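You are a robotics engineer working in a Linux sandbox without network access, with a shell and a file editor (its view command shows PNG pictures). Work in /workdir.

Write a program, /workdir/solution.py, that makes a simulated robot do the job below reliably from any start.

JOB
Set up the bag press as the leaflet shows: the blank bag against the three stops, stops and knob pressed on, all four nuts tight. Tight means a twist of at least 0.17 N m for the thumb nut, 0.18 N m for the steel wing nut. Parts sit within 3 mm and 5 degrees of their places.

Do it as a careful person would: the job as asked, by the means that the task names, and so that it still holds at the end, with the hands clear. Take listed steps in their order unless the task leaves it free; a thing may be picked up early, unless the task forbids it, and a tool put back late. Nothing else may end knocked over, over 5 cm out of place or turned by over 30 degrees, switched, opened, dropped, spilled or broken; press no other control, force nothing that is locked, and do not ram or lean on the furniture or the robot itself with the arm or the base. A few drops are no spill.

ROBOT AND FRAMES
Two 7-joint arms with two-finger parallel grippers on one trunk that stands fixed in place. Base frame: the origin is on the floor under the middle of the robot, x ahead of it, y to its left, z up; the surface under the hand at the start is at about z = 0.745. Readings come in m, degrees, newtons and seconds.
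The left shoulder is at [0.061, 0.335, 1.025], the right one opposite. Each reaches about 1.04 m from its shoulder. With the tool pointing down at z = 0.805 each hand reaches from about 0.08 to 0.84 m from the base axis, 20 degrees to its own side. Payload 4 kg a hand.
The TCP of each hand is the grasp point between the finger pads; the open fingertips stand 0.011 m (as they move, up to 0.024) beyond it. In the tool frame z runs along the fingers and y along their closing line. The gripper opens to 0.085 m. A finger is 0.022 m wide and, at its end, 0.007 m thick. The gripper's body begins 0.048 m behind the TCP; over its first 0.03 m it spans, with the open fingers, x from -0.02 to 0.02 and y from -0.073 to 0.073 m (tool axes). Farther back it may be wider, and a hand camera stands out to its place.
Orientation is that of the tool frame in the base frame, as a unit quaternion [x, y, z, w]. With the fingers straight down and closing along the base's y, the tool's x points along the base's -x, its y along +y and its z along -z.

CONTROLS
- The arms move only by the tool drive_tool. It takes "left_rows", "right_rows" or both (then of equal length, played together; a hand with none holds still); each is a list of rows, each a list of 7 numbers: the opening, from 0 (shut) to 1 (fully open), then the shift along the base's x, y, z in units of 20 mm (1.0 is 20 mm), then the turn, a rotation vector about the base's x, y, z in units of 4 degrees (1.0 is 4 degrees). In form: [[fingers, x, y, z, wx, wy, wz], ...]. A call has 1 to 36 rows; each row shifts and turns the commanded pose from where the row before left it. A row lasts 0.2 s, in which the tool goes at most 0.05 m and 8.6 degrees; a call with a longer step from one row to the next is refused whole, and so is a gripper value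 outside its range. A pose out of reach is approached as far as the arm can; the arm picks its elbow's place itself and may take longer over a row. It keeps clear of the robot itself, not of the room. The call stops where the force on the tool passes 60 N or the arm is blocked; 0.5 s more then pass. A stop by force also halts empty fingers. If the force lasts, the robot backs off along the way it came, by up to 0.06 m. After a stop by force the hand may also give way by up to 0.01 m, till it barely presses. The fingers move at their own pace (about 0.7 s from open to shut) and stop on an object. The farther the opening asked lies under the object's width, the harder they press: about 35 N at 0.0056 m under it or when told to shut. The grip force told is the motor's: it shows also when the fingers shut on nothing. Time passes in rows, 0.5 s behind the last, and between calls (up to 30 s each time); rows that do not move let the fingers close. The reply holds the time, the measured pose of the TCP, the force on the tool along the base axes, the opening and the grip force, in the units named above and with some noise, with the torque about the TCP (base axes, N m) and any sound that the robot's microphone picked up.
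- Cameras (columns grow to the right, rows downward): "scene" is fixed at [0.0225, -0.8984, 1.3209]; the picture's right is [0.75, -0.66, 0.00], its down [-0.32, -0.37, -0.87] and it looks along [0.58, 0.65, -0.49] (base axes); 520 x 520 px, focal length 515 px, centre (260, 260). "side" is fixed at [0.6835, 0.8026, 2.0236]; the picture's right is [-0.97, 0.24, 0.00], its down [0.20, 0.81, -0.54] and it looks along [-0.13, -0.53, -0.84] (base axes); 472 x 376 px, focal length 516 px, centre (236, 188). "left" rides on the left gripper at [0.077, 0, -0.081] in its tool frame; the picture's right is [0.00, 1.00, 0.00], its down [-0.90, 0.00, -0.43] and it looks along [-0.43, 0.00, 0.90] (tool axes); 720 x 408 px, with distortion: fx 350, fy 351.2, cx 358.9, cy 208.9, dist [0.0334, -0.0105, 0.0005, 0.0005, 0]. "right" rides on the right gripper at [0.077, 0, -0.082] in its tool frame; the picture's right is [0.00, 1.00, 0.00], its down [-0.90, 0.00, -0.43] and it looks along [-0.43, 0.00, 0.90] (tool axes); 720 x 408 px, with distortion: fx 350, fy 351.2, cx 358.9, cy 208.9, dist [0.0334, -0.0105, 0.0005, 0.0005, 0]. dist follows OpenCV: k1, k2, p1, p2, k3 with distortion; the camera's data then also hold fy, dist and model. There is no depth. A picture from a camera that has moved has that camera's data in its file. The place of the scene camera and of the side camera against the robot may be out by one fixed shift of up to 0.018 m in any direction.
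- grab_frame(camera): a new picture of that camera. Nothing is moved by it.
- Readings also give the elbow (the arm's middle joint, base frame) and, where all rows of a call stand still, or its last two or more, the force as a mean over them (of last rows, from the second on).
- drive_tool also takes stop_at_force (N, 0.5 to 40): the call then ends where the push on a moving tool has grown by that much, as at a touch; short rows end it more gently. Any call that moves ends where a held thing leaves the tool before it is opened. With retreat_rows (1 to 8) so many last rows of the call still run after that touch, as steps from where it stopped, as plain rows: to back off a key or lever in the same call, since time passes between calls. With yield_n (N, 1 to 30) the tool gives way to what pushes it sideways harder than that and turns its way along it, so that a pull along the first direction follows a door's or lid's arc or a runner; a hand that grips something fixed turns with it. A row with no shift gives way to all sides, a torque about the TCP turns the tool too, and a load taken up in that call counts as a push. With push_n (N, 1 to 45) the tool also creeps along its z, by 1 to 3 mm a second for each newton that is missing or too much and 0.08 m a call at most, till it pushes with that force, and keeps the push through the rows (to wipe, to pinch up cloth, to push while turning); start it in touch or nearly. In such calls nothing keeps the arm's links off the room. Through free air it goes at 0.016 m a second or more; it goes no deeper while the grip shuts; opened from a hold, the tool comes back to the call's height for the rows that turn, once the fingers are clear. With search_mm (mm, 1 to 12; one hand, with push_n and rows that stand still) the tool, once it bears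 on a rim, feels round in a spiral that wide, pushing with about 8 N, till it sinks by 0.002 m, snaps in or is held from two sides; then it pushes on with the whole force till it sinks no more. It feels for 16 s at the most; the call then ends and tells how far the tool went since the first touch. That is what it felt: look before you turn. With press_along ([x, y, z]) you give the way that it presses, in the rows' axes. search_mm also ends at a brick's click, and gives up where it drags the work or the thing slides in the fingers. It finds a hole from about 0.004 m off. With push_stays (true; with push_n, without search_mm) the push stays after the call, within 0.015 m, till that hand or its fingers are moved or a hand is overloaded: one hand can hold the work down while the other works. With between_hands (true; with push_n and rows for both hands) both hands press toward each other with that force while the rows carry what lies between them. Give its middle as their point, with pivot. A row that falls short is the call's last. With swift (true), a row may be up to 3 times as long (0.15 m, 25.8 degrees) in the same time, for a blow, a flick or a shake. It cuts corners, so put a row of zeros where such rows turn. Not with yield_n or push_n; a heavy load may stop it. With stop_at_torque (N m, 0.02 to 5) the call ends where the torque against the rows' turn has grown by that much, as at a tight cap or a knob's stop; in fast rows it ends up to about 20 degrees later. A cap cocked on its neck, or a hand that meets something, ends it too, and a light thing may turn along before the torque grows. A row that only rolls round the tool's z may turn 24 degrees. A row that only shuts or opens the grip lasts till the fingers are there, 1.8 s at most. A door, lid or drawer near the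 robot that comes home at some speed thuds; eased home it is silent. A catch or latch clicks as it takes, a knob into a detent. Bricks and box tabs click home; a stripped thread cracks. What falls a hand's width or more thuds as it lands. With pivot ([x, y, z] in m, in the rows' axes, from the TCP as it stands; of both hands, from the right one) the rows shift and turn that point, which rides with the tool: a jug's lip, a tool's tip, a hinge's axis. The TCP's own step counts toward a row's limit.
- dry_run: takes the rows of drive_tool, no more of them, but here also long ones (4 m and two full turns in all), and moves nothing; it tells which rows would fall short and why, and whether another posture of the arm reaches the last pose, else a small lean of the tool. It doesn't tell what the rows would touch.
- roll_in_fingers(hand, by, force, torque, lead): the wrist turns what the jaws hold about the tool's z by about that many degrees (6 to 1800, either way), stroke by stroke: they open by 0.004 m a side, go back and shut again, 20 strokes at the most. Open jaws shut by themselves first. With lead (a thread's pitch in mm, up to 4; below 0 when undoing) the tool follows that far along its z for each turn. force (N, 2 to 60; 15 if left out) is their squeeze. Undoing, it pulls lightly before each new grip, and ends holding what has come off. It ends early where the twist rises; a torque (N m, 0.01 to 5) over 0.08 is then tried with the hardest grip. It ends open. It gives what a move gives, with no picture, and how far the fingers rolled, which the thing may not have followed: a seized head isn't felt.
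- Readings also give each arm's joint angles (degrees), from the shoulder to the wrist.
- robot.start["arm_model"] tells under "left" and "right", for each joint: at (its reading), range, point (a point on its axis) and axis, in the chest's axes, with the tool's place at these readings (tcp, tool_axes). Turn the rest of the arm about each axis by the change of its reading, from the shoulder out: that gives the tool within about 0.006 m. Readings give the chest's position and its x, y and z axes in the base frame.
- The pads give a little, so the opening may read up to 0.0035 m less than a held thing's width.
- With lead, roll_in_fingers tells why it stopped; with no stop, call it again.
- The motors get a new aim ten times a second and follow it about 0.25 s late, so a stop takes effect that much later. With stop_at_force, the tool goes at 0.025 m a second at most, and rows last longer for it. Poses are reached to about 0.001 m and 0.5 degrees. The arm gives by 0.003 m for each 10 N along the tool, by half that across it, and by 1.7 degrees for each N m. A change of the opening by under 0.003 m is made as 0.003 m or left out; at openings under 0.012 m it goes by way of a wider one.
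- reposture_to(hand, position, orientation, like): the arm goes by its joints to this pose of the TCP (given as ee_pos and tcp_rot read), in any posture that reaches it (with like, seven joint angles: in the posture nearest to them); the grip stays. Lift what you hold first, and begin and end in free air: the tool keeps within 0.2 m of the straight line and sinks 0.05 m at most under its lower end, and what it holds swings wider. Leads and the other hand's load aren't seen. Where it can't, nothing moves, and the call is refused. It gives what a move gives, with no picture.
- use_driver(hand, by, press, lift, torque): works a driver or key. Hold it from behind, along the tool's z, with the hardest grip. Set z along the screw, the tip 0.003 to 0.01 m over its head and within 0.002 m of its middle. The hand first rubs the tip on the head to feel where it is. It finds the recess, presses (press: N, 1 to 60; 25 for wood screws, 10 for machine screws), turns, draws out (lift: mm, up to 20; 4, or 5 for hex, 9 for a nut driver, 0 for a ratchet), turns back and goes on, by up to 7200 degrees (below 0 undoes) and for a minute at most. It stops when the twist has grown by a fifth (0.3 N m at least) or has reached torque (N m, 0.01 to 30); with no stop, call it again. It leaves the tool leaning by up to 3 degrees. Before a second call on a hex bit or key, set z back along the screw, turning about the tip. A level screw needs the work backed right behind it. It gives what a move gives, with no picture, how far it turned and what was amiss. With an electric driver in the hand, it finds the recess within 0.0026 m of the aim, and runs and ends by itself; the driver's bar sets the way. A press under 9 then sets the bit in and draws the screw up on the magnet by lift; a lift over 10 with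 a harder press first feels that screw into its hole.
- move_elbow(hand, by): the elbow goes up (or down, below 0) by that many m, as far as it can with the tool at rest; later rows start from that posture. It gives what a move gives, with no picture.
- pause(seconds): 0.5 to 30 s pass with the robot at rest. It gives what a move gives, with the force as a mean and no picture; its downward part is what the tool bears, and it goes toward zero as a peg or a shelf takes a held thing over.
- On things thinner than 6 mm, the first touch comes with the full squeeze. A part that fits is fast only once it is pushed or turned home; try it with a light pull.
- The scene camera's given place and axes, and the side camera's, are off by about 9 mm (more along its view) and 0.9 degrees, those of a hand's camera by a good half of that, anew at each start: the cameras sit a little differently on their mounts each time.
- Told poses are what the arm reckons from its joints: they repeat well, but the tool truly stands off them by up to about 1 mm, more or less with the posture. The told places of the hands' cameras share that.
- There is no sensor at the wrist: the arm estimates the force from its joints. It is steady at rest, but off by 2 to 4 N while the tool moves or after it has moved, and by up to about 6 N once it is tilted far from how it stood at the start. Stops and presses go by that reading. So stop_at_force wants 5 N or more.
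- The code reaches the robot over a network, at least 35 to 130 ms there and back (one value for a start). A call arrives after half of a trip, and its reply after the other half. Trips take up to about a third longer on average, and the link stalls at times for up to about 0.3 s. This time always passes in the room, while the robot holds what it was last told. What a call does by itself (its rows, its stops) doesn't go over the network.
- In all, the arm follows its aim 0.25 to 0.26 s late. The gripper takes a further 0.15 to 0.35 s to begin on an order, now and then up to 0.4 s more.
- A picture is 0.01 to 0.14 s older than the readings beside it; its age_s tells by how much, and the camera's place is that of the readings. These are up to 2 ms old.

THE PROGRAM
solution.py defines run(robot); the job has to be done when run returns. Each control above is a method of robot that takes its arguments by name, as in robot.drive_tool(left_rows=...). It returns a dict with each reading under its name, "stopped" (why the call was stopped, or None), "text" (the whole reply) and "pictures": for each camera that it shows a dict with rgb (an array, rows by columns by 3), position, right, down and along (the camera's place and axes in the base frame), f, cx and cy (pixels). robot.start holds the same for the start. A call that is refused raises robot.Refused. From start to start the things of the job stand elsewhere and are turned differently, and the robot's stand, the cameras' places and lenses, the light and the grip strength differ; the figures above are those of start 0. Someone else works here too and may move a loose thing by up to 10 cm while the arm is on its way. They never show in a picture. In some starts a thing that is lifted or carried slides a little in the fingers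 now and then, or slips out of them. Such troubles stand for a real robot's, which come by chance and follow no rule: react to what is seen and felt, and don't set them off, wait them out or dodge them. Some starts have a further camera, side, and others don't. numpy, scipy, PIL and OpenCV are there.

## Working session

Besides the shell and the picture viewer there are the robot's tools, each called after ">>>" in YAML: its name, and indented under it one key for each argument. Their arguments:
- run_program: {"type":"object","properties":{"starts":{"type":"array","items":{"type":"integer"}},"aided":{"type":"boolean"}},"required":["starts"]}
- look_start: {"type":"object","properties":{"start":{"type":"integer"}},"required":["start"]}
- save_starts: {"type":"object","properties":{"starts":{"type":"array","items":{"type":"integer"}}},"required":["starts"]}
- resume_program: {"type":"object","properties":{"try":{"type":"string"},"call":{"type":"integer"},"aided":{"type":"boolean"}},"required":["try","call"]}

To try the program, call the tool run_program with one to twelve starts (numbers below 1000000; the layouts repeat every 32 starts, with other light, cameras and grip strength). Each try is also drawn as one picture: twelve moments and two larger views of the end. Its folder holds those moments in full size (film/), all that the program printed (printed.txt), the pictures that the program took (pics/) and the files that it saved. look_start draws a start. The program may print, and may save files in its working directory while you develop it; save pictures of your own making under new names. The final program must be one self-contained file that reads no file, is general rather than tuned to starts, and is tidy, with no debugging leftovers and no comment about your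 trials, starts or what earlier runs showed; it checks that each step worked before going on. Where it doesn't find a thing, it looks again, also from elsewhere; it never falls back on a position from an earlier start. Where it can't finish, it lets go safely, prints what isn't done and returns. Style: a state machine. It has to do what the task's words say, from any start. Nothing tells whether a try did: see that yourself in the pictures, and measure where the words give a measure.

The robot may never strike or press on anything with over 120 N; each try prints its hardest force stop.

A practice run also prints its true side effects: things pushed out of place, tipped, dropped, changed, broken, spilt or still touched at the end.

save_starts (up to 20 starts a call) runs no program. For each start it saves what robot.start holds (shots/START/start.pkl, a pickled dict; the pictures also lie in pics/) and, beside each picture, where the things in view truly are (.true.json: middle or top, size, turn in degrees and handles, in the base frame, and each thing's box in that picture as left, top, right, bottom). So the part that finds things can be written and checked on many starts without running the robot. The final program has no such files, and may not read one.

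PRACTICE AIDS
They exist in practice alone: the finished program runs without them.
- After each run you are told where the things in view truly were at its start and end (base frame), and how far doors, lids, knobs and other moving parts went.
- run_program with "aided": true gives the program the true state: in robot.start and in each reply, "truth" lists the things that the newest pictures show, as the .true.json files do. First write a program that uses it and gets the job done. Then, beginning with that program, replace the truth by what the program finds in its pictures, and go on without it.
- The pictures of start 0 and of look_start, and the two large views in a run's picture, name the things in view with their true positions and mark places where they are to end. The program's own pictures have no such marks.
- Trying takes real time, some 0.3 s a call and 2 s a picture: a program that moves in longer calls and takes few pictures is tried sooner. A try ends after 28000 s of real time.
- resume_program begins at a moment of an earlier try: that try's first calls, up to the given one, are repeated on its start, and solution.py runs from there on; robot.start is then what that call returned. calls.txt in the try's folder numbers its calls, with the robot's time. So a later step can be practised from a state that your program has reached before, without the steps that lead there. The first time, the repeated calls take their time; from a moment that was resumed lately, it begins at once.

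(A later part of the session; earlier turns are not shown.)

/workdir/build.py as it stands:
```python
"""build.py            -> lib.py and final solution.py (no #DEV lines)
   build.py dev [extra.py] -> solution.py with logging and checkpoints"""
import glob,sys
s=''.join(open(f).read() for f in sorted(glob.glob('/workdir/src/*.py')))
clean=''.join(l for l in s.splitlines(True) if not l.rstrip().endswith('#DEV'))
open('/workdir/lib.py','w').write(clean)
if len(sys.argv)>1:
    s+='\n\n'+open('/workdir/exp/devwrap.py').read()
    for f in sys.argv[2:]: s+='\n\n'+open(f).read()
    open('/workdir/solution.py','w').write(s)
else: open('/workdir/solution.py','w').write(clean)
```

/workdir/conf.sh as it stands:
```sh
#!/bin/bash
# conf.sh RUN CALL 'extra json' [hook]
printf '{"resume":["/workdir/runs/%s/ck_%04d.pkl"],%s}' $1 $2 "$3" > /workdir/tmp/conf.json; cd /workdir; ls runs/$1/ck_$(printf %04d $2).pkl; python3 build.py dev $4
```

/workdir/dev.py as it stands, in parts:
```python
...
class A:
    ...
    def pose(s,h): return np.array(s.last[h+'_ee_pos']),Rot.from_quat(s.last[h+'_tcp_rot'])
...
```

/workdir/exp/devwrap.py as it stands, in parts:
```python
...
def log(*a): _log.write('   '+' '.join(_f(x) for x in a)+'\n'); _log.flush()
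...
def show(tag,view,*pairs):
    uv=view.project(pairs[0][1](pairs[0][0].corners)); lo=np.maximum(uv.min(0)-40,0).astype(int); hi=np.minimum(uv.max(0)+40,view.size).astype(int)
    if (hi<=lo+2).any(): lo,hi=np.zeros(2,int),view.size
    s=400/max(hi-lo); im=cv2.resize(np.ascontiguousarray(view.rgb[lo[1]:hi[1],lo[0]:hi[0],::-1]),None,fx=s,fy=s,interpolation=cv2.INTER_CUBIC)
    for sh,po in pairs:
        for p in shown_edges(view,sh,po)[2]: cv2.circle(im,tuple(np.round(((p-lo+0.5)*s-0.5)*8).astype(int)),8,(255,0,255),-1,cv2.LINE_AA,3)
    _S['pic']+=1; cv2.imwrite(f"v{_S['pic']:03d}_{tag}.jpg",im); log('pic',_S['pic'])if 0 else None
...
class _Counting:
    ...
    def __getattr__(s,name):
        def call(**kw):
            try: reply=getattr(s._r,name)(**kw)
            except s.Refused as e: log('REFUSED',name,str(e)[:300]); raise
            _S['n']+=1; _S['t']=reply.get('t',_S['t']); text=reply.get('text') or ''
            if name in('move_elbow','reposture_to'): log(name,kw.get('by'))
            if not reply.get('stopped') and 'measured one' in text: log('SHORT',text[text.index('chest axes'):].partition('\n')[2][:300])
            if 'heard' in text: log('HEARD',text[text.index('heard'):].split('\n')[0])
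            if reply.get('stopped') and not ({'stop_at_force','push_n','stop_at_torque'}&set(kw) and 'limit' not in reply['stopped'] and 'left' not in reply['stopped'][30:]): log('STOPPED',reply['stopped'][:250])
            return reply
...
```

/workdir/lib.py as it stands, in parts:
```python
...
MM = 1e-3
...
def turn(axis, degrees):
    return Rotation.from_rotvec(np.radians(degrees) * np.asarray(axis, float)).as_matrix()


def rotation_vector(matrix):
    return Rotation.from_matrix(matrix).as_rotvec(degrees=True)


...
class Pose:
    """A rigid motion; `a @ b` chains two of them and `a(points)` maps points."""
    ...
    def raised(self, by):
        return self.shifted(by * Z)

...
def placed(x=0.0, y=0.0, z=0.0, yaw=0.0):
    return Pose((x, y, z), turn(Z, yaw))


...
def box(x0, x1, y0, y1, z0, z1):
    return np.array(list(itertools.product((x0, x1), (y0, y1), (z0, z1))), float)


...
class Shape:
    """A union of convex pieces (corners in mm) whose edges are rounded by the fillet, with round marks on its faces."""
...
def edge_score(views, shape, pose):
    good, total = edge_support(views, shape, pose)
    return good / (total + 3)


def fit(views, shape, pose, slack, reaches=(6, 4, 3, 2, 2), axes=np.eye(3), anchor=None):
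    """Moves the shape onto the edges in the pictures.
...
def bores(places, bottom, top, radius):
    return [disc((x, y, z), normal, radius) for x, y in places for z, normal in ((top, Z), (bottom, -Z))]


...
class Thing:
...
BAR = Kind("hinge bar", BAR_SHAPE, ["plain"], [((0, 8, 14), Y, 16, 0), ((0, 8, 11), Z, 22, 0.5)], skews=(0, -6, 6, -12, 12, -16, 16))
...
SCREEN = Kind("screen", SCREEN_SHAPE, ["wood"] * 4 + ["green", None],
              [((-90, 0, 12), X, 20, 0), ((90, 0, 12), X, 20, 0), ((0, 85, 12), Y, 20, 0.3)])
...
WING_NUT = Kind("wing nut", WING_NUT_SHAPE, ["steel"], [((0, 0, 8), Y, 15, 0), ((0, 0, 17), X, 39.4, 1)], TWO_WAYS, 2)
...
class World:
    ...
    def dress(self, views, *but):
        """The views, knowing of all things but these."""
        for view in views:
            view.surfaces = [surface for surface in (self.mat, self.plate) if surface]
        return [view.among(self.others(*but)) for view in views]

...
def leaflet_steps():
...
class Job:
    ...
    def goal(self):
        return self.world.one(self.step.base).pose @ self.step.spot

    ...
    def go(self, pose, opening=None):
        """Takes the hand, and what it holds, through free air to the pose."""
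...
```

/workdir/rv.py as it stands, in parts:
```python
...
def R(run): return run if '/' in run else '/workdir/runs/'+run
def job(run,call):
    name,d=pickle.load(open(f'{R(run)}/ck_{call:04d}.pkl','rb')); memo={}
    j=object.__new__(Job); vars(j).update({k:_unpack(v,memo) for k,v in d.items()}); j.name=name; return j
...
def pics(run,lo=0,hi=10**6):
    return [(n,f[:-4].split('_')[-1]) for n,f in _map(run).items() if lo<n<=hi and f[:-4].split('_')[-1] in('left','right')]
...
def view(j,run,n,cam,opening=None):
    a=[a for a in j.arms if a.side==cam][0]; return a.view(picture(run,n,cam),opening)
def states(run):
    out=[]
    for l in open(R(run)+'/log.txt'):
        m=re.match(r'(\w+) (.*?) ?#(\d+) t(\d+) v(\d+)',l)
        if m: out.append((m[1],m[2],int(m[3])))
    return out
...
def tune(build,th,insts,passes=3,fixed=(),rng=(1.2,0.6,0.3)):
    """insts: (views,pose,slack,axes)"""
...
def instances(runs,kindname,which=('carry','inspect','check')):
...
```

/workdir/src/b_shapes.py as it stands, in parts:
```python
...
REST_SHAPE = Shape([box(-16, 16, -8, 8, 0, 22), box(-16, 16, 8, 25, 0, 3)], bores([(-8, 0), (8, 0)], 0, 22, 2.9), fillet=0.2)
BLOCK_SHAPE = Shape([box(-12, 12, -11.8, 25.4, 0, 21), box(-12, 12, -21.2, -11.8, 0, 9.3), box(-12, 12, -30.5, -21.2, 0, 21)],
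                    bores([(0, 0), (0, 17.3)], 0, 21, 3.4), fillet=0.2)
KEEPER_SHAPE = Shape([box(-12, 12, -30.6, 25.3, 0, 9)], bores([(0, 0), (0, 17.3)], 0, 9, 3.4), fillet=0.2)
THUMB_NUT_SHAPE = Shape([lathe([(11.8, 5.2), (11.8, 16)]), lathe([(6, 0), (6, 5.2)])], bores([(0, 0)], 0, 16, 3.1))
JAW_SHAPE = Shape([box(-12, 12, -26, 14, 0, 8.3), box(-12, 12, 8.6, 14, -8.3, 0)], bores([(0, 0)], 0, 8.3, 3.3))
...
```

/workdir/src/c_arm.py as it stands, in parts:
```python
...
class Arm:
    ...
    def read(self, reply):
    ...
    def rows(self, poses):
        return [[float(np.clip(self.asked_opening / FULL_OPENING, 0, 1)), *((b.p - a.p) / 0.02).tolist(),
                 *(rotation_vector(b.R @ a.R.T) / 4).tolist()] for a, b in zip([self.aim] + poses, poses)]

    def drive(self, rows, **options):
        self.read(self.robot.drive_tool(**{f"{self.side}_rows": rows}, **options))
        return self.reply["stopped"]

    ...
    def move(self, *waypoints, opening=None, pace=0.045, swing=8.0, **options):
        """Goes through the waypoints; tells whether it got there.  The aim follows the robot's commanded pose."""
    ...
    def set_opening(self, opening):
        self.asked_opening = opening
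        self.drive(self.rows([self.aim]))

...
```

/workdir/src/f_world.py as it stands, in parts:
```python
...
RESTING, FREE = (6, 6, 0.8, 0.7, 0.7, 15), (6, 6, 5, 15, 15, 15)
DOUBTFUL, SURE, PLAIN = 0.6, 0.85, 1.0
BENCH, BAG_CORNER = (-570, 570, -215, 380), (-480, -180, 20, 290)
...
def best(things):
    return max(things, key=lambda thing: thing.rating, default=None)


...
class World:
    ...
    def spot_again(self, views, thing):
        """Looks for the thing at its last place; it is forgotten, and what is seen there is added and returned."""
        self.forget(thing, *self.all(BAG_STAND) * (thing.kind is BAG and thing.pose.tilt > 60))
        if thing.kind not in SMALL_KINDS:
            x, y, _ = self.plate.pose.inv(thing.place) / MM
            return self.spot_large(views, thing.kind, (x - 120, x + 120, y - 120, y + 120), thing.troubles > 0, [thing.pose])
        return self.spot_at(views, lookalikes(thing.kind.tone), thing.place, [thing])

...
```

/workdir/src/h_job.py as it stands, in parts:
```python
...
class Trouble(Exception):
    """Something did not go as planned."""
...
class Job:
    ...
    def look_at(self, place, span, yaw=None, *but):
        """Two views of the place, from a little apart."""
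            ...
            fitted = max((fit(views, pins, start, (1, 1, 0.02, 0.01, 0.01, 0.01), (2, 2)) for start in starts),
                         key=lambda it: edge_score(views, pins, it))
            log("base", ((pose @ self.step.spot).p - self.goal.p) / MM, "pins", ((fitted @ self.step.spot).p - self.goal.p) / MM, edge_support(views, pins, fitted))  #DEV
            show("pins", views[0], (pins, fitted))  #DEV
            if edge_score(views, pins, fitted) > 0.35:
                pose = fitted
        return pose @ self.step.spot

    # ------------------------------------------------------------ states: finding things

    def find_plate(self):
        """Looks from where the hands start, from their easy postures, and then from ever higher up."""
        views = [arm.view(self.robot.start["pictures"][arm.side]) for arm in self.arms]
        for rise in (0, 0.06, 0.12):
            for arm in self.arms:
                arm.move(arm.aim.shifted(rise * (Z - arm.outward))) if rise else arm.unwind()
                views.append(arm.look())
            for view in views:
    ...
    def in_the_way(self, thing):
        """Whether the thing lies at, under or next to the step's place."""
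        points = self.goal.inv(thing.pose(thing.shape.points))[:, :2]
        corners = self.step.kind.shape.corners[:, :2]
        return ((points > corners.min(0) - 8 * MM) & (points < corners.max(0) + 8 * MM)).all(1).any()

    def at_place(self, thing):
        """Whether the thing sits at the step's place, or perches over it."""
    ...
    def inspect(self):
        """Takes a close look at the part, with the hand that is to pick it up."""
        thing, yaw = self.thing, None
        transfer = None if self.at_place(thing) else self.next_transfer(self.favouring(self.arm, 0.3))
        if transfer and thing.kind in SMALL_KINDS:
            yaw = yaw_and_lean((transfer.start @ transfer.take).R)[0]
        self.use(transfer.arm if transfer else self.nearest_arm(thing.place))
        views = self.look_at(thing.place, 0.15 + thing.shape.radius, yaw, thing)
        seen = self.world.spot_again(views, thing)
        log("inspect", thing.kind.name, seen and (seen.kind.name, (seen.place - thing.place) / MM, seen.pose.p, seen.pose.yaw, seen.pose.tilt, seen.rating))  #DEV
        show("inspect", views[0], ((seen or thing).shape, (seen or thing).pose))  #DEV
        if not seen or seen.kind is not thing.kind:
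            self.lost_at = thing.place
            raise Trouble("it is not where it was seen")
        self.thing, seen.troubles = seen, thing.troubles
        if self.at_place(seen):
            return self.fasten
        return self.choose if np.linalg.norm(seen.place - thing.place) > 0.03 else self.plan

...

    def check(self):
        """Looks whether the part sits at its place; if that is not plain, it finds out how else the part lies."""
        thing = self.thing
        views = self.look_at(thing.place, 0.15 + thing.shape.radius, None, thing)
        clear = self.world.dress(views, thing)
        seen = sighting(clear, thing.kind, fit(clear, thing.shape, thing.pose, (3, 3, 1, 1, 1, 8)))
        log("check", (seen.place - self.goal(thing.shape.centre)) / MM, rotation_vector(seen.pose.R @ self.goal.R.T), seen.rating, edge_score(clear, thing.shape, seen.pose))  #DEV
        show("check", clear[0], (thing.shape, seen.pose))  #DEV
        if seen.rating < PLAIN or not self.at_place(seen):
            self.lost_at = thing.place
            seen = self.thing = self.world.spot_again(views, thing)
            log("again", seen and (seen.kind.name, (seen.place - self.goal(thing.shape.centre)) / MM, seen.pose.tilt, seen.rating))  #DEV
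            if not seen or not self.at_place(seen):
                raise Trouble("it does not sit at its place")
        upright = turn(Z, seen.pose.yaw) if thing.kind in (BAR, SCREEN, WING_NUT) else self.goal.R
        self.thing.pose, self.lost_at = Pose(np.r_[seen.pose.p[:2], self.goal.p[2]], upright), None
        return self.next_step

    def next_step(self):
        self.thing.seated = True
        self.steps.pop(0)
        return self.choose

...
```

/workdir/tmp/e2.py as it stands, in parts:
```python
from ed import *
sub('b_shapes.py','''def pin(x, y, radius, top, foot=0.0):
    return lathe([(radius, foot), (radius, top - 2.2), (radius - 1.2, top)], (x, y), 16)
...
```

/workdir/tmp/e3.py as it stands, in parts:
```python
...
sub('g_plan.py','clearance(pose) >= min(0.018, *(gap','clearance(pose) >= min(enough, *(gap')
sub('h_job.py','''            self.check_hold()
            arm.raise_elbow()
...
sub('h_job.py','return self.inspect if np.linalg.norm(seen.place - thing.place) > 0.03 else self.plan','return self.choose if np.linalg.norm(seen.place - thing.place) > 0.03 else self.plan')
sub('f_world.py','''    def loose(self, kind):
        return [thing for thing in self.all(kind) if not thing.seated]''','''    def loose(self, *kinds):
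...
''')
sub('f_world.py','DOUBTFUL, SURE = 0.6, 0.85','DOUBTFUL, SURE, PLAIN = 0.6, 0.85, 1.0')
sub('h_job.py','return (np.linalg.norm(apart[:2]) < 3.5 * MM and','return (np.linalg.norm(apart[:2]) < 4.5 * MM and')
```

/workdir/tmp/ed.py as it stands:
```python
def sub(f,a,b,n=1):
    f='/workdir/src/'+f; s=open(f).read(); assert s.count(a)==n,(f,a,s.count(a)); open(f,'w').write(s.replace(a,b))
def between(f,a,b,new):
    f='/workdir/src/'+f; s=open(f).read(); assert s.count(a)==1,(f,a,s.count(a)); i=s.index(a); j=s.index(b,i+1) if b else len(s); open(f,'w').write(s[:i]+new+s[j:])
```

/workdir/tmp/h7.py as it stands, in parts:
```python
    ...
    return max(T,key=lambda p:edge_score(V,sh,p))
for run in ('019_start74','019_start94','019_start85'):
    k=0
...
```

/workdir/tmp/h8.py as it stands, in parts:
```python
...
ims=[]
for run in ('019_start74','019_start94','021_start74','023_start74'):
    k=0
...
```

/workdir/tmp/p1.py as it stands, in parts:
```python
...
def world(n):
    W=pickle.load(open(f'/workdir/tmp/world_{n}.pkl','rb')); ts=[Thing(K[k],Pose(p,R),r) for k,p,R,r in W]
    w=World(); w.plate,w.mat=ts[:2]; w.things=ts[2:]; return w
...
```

View /workdir/tmp/a.png

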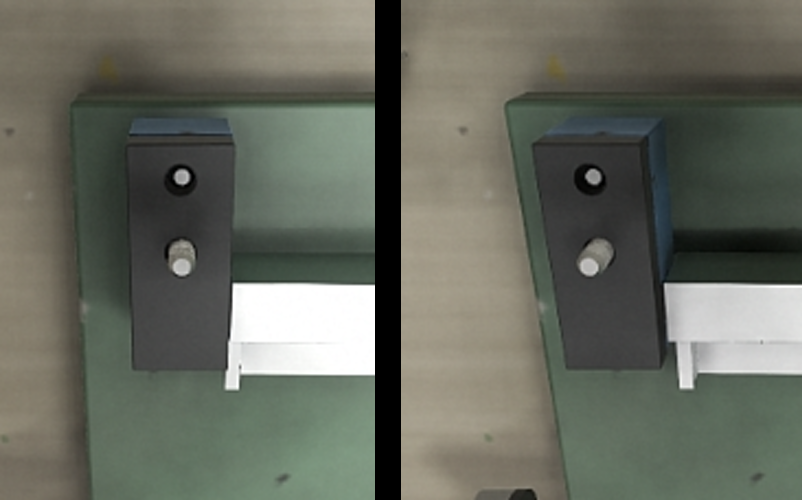

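```bash
cd /workdir && cat > tmp/h9.py <<'EOF'
from rv import *
for run in ('019_start74','019_start94','019_start85','023_start74'):
    S=states(run)
    for i,(st,kind,n) in enumerate(S[:-1]):
        if st=='check' and n<400:
            j=job(run,n); V=j.world.dress([view(j,run,*p,0.085) for p in pics(run,n,S[i+1][2])],j.thing)
            j.steps=leaflet_steps()[-len(j.steps):]
            sh=j.thing.shape; p=fit(V,sh,j.goal,(2,2,2,1.5,1.5,5),(8,6,4,3,2,2))
            print(run[-2:],kind,n,round(edge_score(V,sh,p),2),(p(sh.centre)-j.goal(sh.centre))/MM,rotation_vector(p.R@j.goal.R.T))
I=instances(('021_start74','023_start74'),'keeper',('carry',)); I=[(V,p,(1.5,.1,.2,.1,1,.1),ax) for V,p,s,ax in I]
def B(y0,y1,h,w,r,f,d): return Shape([box(-w,w,y0,y1,0,h)],bores([(0,0),(0,d)],0,h,r),fillet=f)
tune(B,dict(y0=-30.6,y1=25.3,h=9,w=12,r=3.4,f=0.4,d=17.3),I,3,rng=(.6,.3,.3))
EOF
./py tmp/h9.py
```

```text
74 stop 84 0.78 [-0.52 -1.46 -1.06] [ 0.42 -0.52  0.46]
74 stop 112 0.77 [-0.53 -1.56 -1.01] [-0.07 -0.25  0.85]
74 stop 140 0.8 [ 0.08 -1.42 -0.7 ] [0.2  0.02 1.57]
74 rest 161 0.76 [ 0.18 -1.37 -0.28] [-0.03 -0.21  0.09]
74 rest 182 0.8 [-0.31 -0.58 -0.93] [ 0.2  -0.38  0.91]
74 hinge block 203 0.67 [ 0.37 -1.42 -0.54] [ 0.57 -0.68 -0.38]
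74 hinge block 227 0.74 [-1.31 -1.28 -1.49] [-0.02 -0.09  0.52]
74 hinge bar 249 0.86 [-1.2  -0.7   0.23] [ 0.41 -0.19 -0.08]
74 hinge bar 265 0.86 [-1.06 -0.9  -1.35] [-0.03  0.26 -0.11]
94 stop 64 0.8 [-1.33 -1.92 -1.26] [ 0.19 -0.53 -0.16]
94 stop 92 0.8 [-2.13 -1.23 -1.42] [0.57 0.09 0.55]
94 stop 120 0.79 [-1.87 -1.11 -1.68] [ 0.37 -0.06  0.83]
94 rest 142 0.77 [-0.14 -0.41 -1.43] [-0.   -0.65 -0.35]
94 rest 164 0.77 [-0.04  0.36 -0.83] [-0.15  0.1  -0.08]
94 hinge block 185 0.75 [-0.91  0.15 -0.64] [-0.16 -0.23  0.41]
94 hinge block 206 0.7 [-0.29 -0.82 -0.19] [0.06 0.12 0.02]
94 hinge bar 227 0.66 [-1.06 -1.8  -0.28] [0.39 0.44 0.01]
94 hinge bar 235 0.66 [-1.08 -1.77  0.43] [0.03 0.44 0.03]
94 hinge bar 243 0.67 [-1.2  -1.92  0.81] [-0.16  0.18  0.05]
85 stop 62 0.67 [-2.28  0.94 -2.85] [ 0.22 -0.64  0.44]
85 stop 90 0.09 [-3.03 -0.52  1.43] [ 0.   -0.45 -0.04]
74 keeper 298 0.75 [ 0.51  0.79 -1.11] [-0.34  1.01  0.6 ]
{'y0': -30.6, 'y1': 25.1, 'h': 9.0, 'w': 11.8, 'r': 3.4, 'f': 0.4, 'd': 17.3} 0.758
{'y0': -30.6, 'y1': 25.1, 'h': 9.0, 'w': 11.8, 'r': 3.5, 'f': 0.4, 'd': 17.3} 0.803
{'y0': -30.6, 'y1': 25.1, 'h': 9.0, 'w': 11.8, 'r': 3.5, 'f': 0.4, 'd': 17.2} 0.814
```

```bash
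cd /workdir/tmp && cat > e5.py <<'EOF'
from ed import *
between('b_shapes.py','BLOCK_SHAPE =','THUMB_NUT_SHAPE','''BLOCK_SHAPE = Shape([box(-11.9, 11.9, -11.8, 25.3, 0, 21), box(-11.9, 11.9, -21.2, -11.8, 0, 9.3),
                     box(-11.9, 11.9, -30.5, -21.2, 0, 21)], bores([(0, 0), (0, 17.3)], 0, 21, 3.4), fillet=0.3)
KEEPER_SHAPE = Shape([box(-11.8, 11.8, -30.6, 25.1, 0, 9)], bores([(0, 0), (0, 17.3)], 0, 9, 3.5), fillet=0.4)
''')
between('h_job.py','    def check(self):','    def next_step','''    def check(self):
        """Looks whether the part sits at its place; if not, it finds out how else the part lies."""
        thing = self.thing
        views = self.look_at(thing.place, 0.15 + thing.shape.radius, None, thing)
        if not self.sight_in_place(views):
            self.thing = self.world.spot_again(views, thing)
            self.lost_at = None if self.thing else thing.place
            raise Trouble("it does not sit at its place")
        upright = turn(Z, thing.pose.yaw) if thing.kind in (BAR, SCREEN, WING_NUT) else self.goal.R
        thing.pose = Pose(np.r_[thing.pose.p[:2], self.goal.p[2]], upright)
        return self.next_step

''')
sub('h_job.py','''    # ------------------------------------------------------------ states: finding things
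''','''    def sight_in_place(self, views):
        """Tells whether these views show the part at the step's place or perched over it; if so, its pose is set."""
        thing, step = self.thing, self.step
        views = self.world.dress(views, thing)
        starts = [self.goal @ placed(z=rise, yaw=yaw) for rise in {0, step.perch}
                  for yaw in (range(0, 180, 12) if step.kind is WING_NUT else [0])]
        fits = [fit(views, thing.shape, start, (2, 2, 2, 1.5, 1.5, 5), (8, 6, 4, 3, 2, 2)) for start in starts]
        seen = best(Thing(thing.kind, pose, edge_score(views, thing.shape, pose)) for pose in fits)
        log("in place", (seen.place - self.goal(thing.shape.centre)) / MM, rotation_vector(seen.pose.R @ self.goal.R.T), seen.rating)  #DEV
        show("check", views[0], (thing.shape, seen.pose))  #DEV
        if seen.rating < 0.45 or not self.at_place(seen):
            return False
        thing.pose = seen.pose
        return True

    # ------------------------------------------------------------ states: finding things
''')
sub('h_job.py','''        seen = self.world.spot_again(views, thing)
        log("inspect"''','''        if thing.kind is self.step.kind and self.in_the_way(thing) and self.sight_in_place(views):
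            return self.fasten
        seen = self.world.spot_again(views, thing)
        log("inspect"''')
sub('f_world.py','DOUBTFUL, SURE, PLAIN = 0.6, 0.85, 1.0','DOUBTFUL, SURE = 0.6, 0.85')
EOF
python3 e5.py; cd ..; python3 - <<'EOF'
s=open('exp/devwrap.py').read()
s=s.replace("if not reply.get('stopped') and 'measured one' in text: log('SHORT',text[text.index('chest axes'):].partition('\\n')[2][:300])","if not reply.get('stopped') and ('measured one' in text or 'push_n' in kw): log('TEXT',[l for l in text.split('\\n') if not l.startswith(('left','right','chest','t:'))])")
open('exp/devwrap.py','w').write(s)
EOF
./conf.sh 023_start74 298 '"real":900,"troubles":1,"until":8'
```

```text
runs/023_start74/ck_0298.pkl
```

>>> resume_program:
  try: "023_start74"
  call: 298

```text
start 74: the program ran to its end; ended at 1052 s after 279 calls; force stops 0; side effects: none; picture: runs/024_start74/film.png
truly, at the start (base frame, m): screen rest middle [0.433, -0.257, 0.765], turned 160.0 degrees; screen rest middle [0.562, -0.27, 0.765], turned -14.0 degrees; hinge block middle [0.778, -0.308, 0.764], turned 24.0 degrees; hinge block middle [0.625, -0.3, 0.764], turned -135.0 degrees; hinge bar middle [0.54, 0.224, 0.776], turned -176.0 degrees; hinge keeper middle [0.677, -0.155, 0.758], turned 95.0 degrees; hinge keeper middle [0.374, -0.341, 0.758], turned 95.0 degrees; flat paper bag middle [0.704, 0.34, 0.815], turned -90.0 degrees; small printing screen middle [0.461, 0.377, 0.768], turned -10.0 degrees; clamp jaw middle [0.529, -0.332, 0.759], turned -90.0 degrees; clamp jaw middle [0.529, -0.394, 0.759], turned -90.0 degrees; small squeegee middle [0.665, -0.443, 0.787], turned 58.0 degrees; register stop middle [0.379, -0.175, 0.763],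 turned 24.0 degrees; register stop middle [0.386, -0.283, 0.763], turned -31.0 degrees; register stop middle [0.427, -0.327, 0.763], turned 32.0 degrees; thumb nut middle [0.457, -0.201, 0.762], turned -111.0 degrees
truly, at the end (base frame, m): screen rest middle [0.45, 0.104, 0.783], turned -90.0 degrees; screen rest middle [0.451, -0.062, 0.783], turned -89.0 degrees; hinge block middle [0.666, -0.096, 0.782], turned -90.0 degrees; hinge block middle [0.665, 0.141, 0.782], turned -90.0 degrees; hinge bar middle [0.639, 0.023, 0.794], turned -90.0 degrees; hinge keeper middle [0.664, 0.14, 0.797], turned -89.0 degrees; hinge keeper middle [0.665, -0.095, 0.797], turned -91.0 degrees; flat paper bag middle [0.704, 0.34, 0.815], turned -90.0 degrees; small printing screen middle [0.461, 0.377, 0.768], turned -10.0 degrees; clamp jaw middle [0.529, -0.332, 0.759], turned -90.0 degrees; clamp jaw middle [0.529, -0.394, 0.759], turned -90.0 degrees; small squeegee middle [0.665, -0.443, 0.787], turned 58.0 degrees; register stop middle [0.478, -0.101, 0.781], turned 127.0 degrees; register stop middle [0.546, 0.157, 0.781], turned 68.0 degrees; register stop middle [0.477, 0.143, 0.781], turned 71.0 degrees; thumb nut middle [0.668, 0.14, 0.81], turned -152.0 degrees
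left 8 t 1052 real 677 calls 577
```

```bash
cd /workdir && cat runs/024_start74/log.txt | cut -c1-300
```

```text
   resumed /workdir/runs/023_start74/ck_0298.pkl
check keeper #298 t0 v1 left
   in place [1.172 0.608 0.434] [0.381 0.678 0.437] 0.747
choose keeper #302 t576 v2 left
inspect keeper #302 t576 v2 left
   inspect keeper (keeper [-0.839 0.106 -1.099] [0.371 -0.341 0.754] 94.7 0 1.217)
plan keeper #307 t586 v3 right
   transfer right final 1.893 w 24.0 pick [0.366 -0.341 0.782] 4.7 [-0.409 5.0 0] put [0.672 -0.096 0.821] 179.9 [-0.006 -5.0 0]
grasp keeper #307 t586 v3 right
   pregrasp [-0.108 -0.094 -0] [0 -0.001 0.204] (133.5 165.5) 0.792
   gripped 0.024 0.024 [0.245 -1.375 -0.352]
carry keeper #313 t594 v4 right
   held ([1.42 -0 0] [0 0.015 -0]) ([1.651 0.008 -0.398] [0 1.105 -0.004]) (0.741 0.753)
   base [1.416 -0.02 0] pins [1.851 -0.542 0] (84.8 120.0)
seat keeper #315 t600 v6 right
   TEXT (the right tool went since the first touch: [-0.0003, 0.0009, -0.0002])
   seat [-1.111 0.082 -0.241] [-0.413 -0.486 -0.987] None
   MISS [-3.2 1.815 -3.9] [0.233 0.456 0.009] [1.9 0.1 -1.2] 
fasten keeper #320 t625 v6 right
check keeper #320 t625 v6 right
   MISS [-3.3 2.1 -4.4] [0.188 0.553 0.068] [0.8 0 0.6] 
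   go failed True None [0.003 -0.002 0.004]
   in place [1.019 -0.523 -0.002] [-0.53 0.357 -0.604] 0.705
choose thumb nut #325 t629 v7 right
inspect thumb nut #325 t629 v7 right
   move_elbow 0.024
   inspect thumb nut (thumb nut [1.4 0.956 0.785] [0.458 -0.2 0.754] 0.416 0 1.259)
plan thumb nut #331 t642 v8 left
   transfer left final 0.237 w 23.4 pick [0.458 -0.2 0.784] -59.6 [0 -0 0] put [0.667 0.14 0.832] -75.1 [0 -0 0]
grasp thumb nut #331 t642 v8 left
   pregrasp [0.211 -0.043 -0] [0 0 -0.003] (84.9 102.3) 0.807
   gripped 0.024 0.023 [-0.186 -0.047 -0.863]
carry thumb nut #337 t651 v9 left
   held ([1.193 -0 0] [-0 -0.001 0]) ([1.027 -0 0.25] [-0 -0.033 -0]) (0.807 0.82)
   base [0.77 -0.365 0] pins [2.2 0.022 0] (43.2 54.1)
seat thumb nut #339 t654 v11 left
   TEXT (the left tool went since the first touch: [-0.0017, 0.0023, -0.0015])
   seat [-2.7 0.837 4.3] [-0.565 -1.3 1.005] None
   MISS [-8.0 2.8 -5.8] [0.278 0.939 -0.001] [-1 1.8 1.2] 
fasten thumb nut #344 t677 v11 left
screw_thumb_nut thumb nut #344 t677 v11 left
   strokes left 0 132.2 -7.8 4.3
   MISS [-6.9 3.8 -5.4] [-0.092 -1.338 0.172] [-1.9 1 1] 
   go failed True None [0.007 -0.004 0.005]
   stroke 4.3 [0.97 -0.354 -0.546] [0.1 0.4 -0.6] [-0.07]
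   stroke 4.0 [0.47 -0.654 -0.807] [-0.1 1.2 -0.6] [-0.08]
   stroke 3.6 [0.17 -0.854 -1.168] [0.7 -0.8 1.2] [-0.1]
   stroke 3.3 [-0.03 -0.654 -0.629] [-3.5 -2.4 -1.3] [-0.22]
   stroke 3.0 [0.47 -0.354 -0.991] [1.1 -1.3 -0.7] [-0.18]
   stroke 2.6 [0.07 -0.354 -0.652] [-1.5 -0.3 0.6] [0.03]
   stroke 2.3 [-0.03 -0.354 -0.213] [-2.1 0.7 -0.8] [-0.14]
   stroke 1.951 [-0.23 -0.354 0.126] [-2.5 1.9 -0.3] [-0.19 -0.18 -0.15 -0.12 -0.11 -0.13]
   stroke 1.612 [-0.13 -0.354 -0.735] [-0.3 1.3 -0.4] [-0.1 -0.07 -0.04 -0.01 -0.02 -0.03]
   stroke 1.273 [0.27 -0.354 -0.396] [2.4 1.7 0.3] [-0.02 0.01 -0.01 0.01 -0.04 0.01]
   stroke 0.934 [-0.03 -0.554 -0.457] [-0.8 0.8 0.4] [-0.18 -0.14 -0.13 -0.14 -0.09 -0.17]
   stroke 0.596 [-0.23 -0.454 -1.018] [-1.3 1.6 -2.6] [-0.14 -0.08 -0.04 -0.09 -0.08 -0.08]
   stroke 0.257 [-0.23 -0.254 0.321] [0 0.1 -0.8] [-0.12 -0.12 -0.21 -0.13 -0.14 -0.12]
   stroke -0.082 [-0.33 -0.354 -0.523] [-1.8 -0.3 0] [-0.14 -0.1 -0.06 -0.04 -0.08 -0.09]
   stroke -0.421 [-0.53 -0.354 -0.123] [-1.6 -0.4 2.4] [-0.09 -0.12 -0.11 -0.08 -0.06 -0.08]
   stroke -0.76 [0.07 -0.154 -0.523] [0.7 -1.2 -0.1] [-0.07 -0.13 -0.14 -0.11 -0.12 -0.1]
   stroke -1.099 [-0.73 -0.154 0.077] [-1.2 0.1 0.6] [-0.03 0.23 0.4 0.3 0.26 0.06]
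check thumb nut #495 t883 v11 left
   move_elbow 0.017
   in place [-0.212 2.1 -1.088] [-0.216 0.428 -0.863] 0.827
choose thumb nut #500 t887 v12 left
inspect thumb nut #500 t887 v12 left
   inspect thumb nut (thumb nut [-0.049 1.665 -1.508] [0.487 -0.248 0.754] 5.4 0 1.227)
plan thumb nut #505 t897 v13 right
   transfer right final 0.237 w 23.4 pick [0.487 -0.248 0.784] -69.6 [0 -0 0] put [0.667 -0.096 0.832] 29.9 [0 -0 0]
grasp thumb nut #505 t897 v13 right
   pregrasp [-0.015 -0.25 -0] [-0 0 -0] (77.5 100.2) 0.751
   gripped 0.022 0.023 [-0.274 -1.077 1.13]
carry thumb nut #511 t906 v14 right
   held ([0.75 0.005 0] [0 -0.003 -0]) ([0.659 0.005 0.084] [0 -0.318 -0]) (0.822 0.827)
   base [0.579 -0.212 -0] pins [0.243 0.001 -0] (35.4 54.1)
seat thumb nut #513 t910 v16 right
   seat [1.111 0.464 5.6] [0.516 -1.045 -0.116] stopped in row 2 (right hand): sank
fasten thumb nut #518 t924 v16 right
screw_thumb_nut thumb nut #518 t924 v16 right
   strokes right 0 181.5 -138.5 5.6
   move_elbow 0.015
   stroke 5.6 [0.423 1.192 -0.846] [-1.9 2.4 -0.3] [-0.03]
   stroke 4.8 [0.823 0.992 -0.807] [-2.2 1.2 -1.3] [0.03]
   stroke 3.9 [0.023 0.092 -1.068] [-3.5 1.9 0] [-0.01]
   stroke 3.1 [0.023 0.192 -1.029] [-3.7 0.1 -0.3] [0.04]
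   stroke 2.3 [0.123 0.192 -0.99] [-0.6 2.2 2.6] [-0.05]
   stroke 1.429 [0.223 0.092 -1.451] [-2.4 -0.6 -2.0] [0.01 0.03 0.02 0.03 0.05 0.06]
   stroke 0.59 [0.923 0.492 -0.513] [-1.6 2.4 -1.2] [0.4 0.5 0.48 0.44 0.41 0.33]
check thumb nut #572 t1046 v16 right
   move_elbow 0.054
   in place [1.468 1.105 0.751] [-0.416 -0.282 -1.369] 0.795
choose bag #577 t1052 v17 right
```

```bash
cd /workdir && cat > exp/k1.py <<'EOF'
def HOOK(job):
    arm, step, tool = job.arm, job.step, job.target @ job.thing.in_hand.inv
    def L(tag): log(tag,(arm.pose.p-tool.p)/MM,arm.force,arm.reply['t'],arm.reply['stopped'],[l for l in arm.reply['text'].split('\n') if not l.startswith(('left','right','chest','t:'))])
    job.go(tool.raised(step.entry + 0.015)); L('above')
    arm.move(tool.raised(-0.006),pace=0.004,stop_at_force=8); L('plain')
    arm.drive(arm.rows([arm.aim] * 2), push_n=12, search_mm=4, press_along=[0, 0, -1]); L('search')
    arm.drive(arm.rows([arm.aim] * 2)); L('still')
    arm.drive(arm.rows([arm.aim] * 4),yield_n=1.5); L('yield')
    arm.set_opening(0.04); L('open')
    arm.drive(arm.rows([arm.aim] * 2)); L('still')
    return 'end'
EOF
./conf.sh 024_start74 315 '"real":900' exp/k1.py
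```

```text
runs/024_start74/ck_0315.pkl
```

>>> resume_program:
  try: "024_start74"
  call: 315

```text
start 74: the program ran to its end; ended at 627 s after 7 calls; force stops 0; side effects: none; picture: runs/025_start74/film.png
truly, at the start (base frame, m): screen rest middle [0.433, -0.257, 0.765], turned 160.0 degrees; screen rest middle [0.562, -0.27, 0.765], turned -14.0 degrees; hinge block middle [0.778, -0.308, 0.764], turned 24.0 degrees; hinge block middle [0.625, -0.3, 0.764], turned -135.0 degrees; hinge bar middle [0.54, 0.224, 0.776], turned -176.0 degrees; hinge keeper middle [0.677, -0.155, 0.758], turned 95.0 degrees; hinge keeper middle [0.374, -0.341, 0.758], turned 95.0 degrees; flat paper bag middle [0.704, 0.34, 0.815], turned -90.0 degrees; small printing screen middle [0.461, 0.377, 0.768], turned -10.0 degrees; clamp jaw middle [0.529, -0.332, 0.759], turned -90.0 degrees; clamp jaw middle [0.529, -0.394, 0.759], turned -90.0 degrees; small squeegee middle [0.665, -0.443, 0.787], turned 58.0 degrees; register stop middle [0.379, -0.175, 0.763], turned 24.0 degrees; register stop middle [0.386, -0.283, 0.763], turned -31.0 degrees; register stop middle [0.427, -0.327, 0.763], turned 32.0 degrees; thumb nut middle [0.457, -0.201, 0.762], turned -111.0 degrees
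truly, at the end (base frame, m): screen rest middle [0.451, 0.103, 0.783], turned -90.0 degrees; screen rest middle [0.451, -0.062, 0.783], turned -90.0 degrees; hinge block middle [0.665, -0.097, 0.782], turned -91.0 degrees; hinge block middle [0.666, 0.139, 0.782], turned -90.0 degrees; hinge bar middle [0.64, 0.021, 0.794], turned -90.0 degrees; hinge keeper middle [0.665, 0.139, 0.797], turned -90.0 degrees; hinge keeper middle [0.665, -0.097, 0.797], turned -90.0 degrees; flat paper bag middle [0.704, 0.34, 0.815], turned -90.0 degrees; small printing screen middle [0.461, 0.377, 0.768], turned -10.0 degrees; clamp jaw middle [0.529, -0.332, 0.759], turned -90.0 degrees; clamp jaw middle [0.529, -0.394, 0.759], turned -90.0 degrees; small squeegee middle [0.665, -0.443, 0.787], turned 58.0 degrees; register stop middle [0.478, -0.101, 0.781], turned 127.0 degrees; register stop middle [0.547, 0.156, 0.781], turned 68.0 degrees; register stop middle [0.478, 0.143, 0.781], turned 70.0 degrees; thumb nut middle [0.457, -0.201, 0.762], turned -111.0 degrees
left 11 t 627 real 54 calls 322
```

```bash
cd /workdir && cat runs/025_start74/log.txt | cut -c1-400
```

```text
   resumed /workdir/runs/024_start74/ck_0315.pkl
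   above [-2.1 -1.318 33.6] [0.6 -0.2 -2.2] 601.3 None ()
   plain [-0.611 -0.718 -0.241] [3.4 0.9 0.8] 604.4 stopped in row 11 (right hand): the force on the tool changed by as much as was asked; the commanded pose now lies on the row's line, as far along as the tool got (stopped in row 11 (right hand): the force on the tool changed by as much as was asked; the commanded pose now lies on the row's line, as far along as the tool got)
   TEXT (the right tool went since the first touch: [-0.0003, 0.0009, -0.0002])
   search [-0.811 0.282 -0.441] [5.3 1.7 4.7] 621.7 None (the right tool went since the first touch: [-0.0003, 0.0009, -0.0002])
   still [-0.911 0.182 -0.441] [5.3 1.8 4.5] 622.7 None ()
   yield [-0.911 0.182 -0.441] [5.1 1.8 4.5] 624.1 None ()
   open [-0.911 0.182 -0.541] [-0.1 1.8 0.6] 625.9 None ()
   still [-0.911 0.182 -0.441] [-0.2 1.7 0.6] 626.9 None ()
```

```bash
cd /workdir; wc -l src/*.py
```

```text
   402 src/a_geom.py
   110 src/b_shapes.py
   135 src/b_things.py
   154 src/c_arm.py
   125 src/d_calib.py
   166 src/e_find.py
   298 src/f_world.py
   347 src/g_plan.py
   610 src/h_job.py
  2347 total
```

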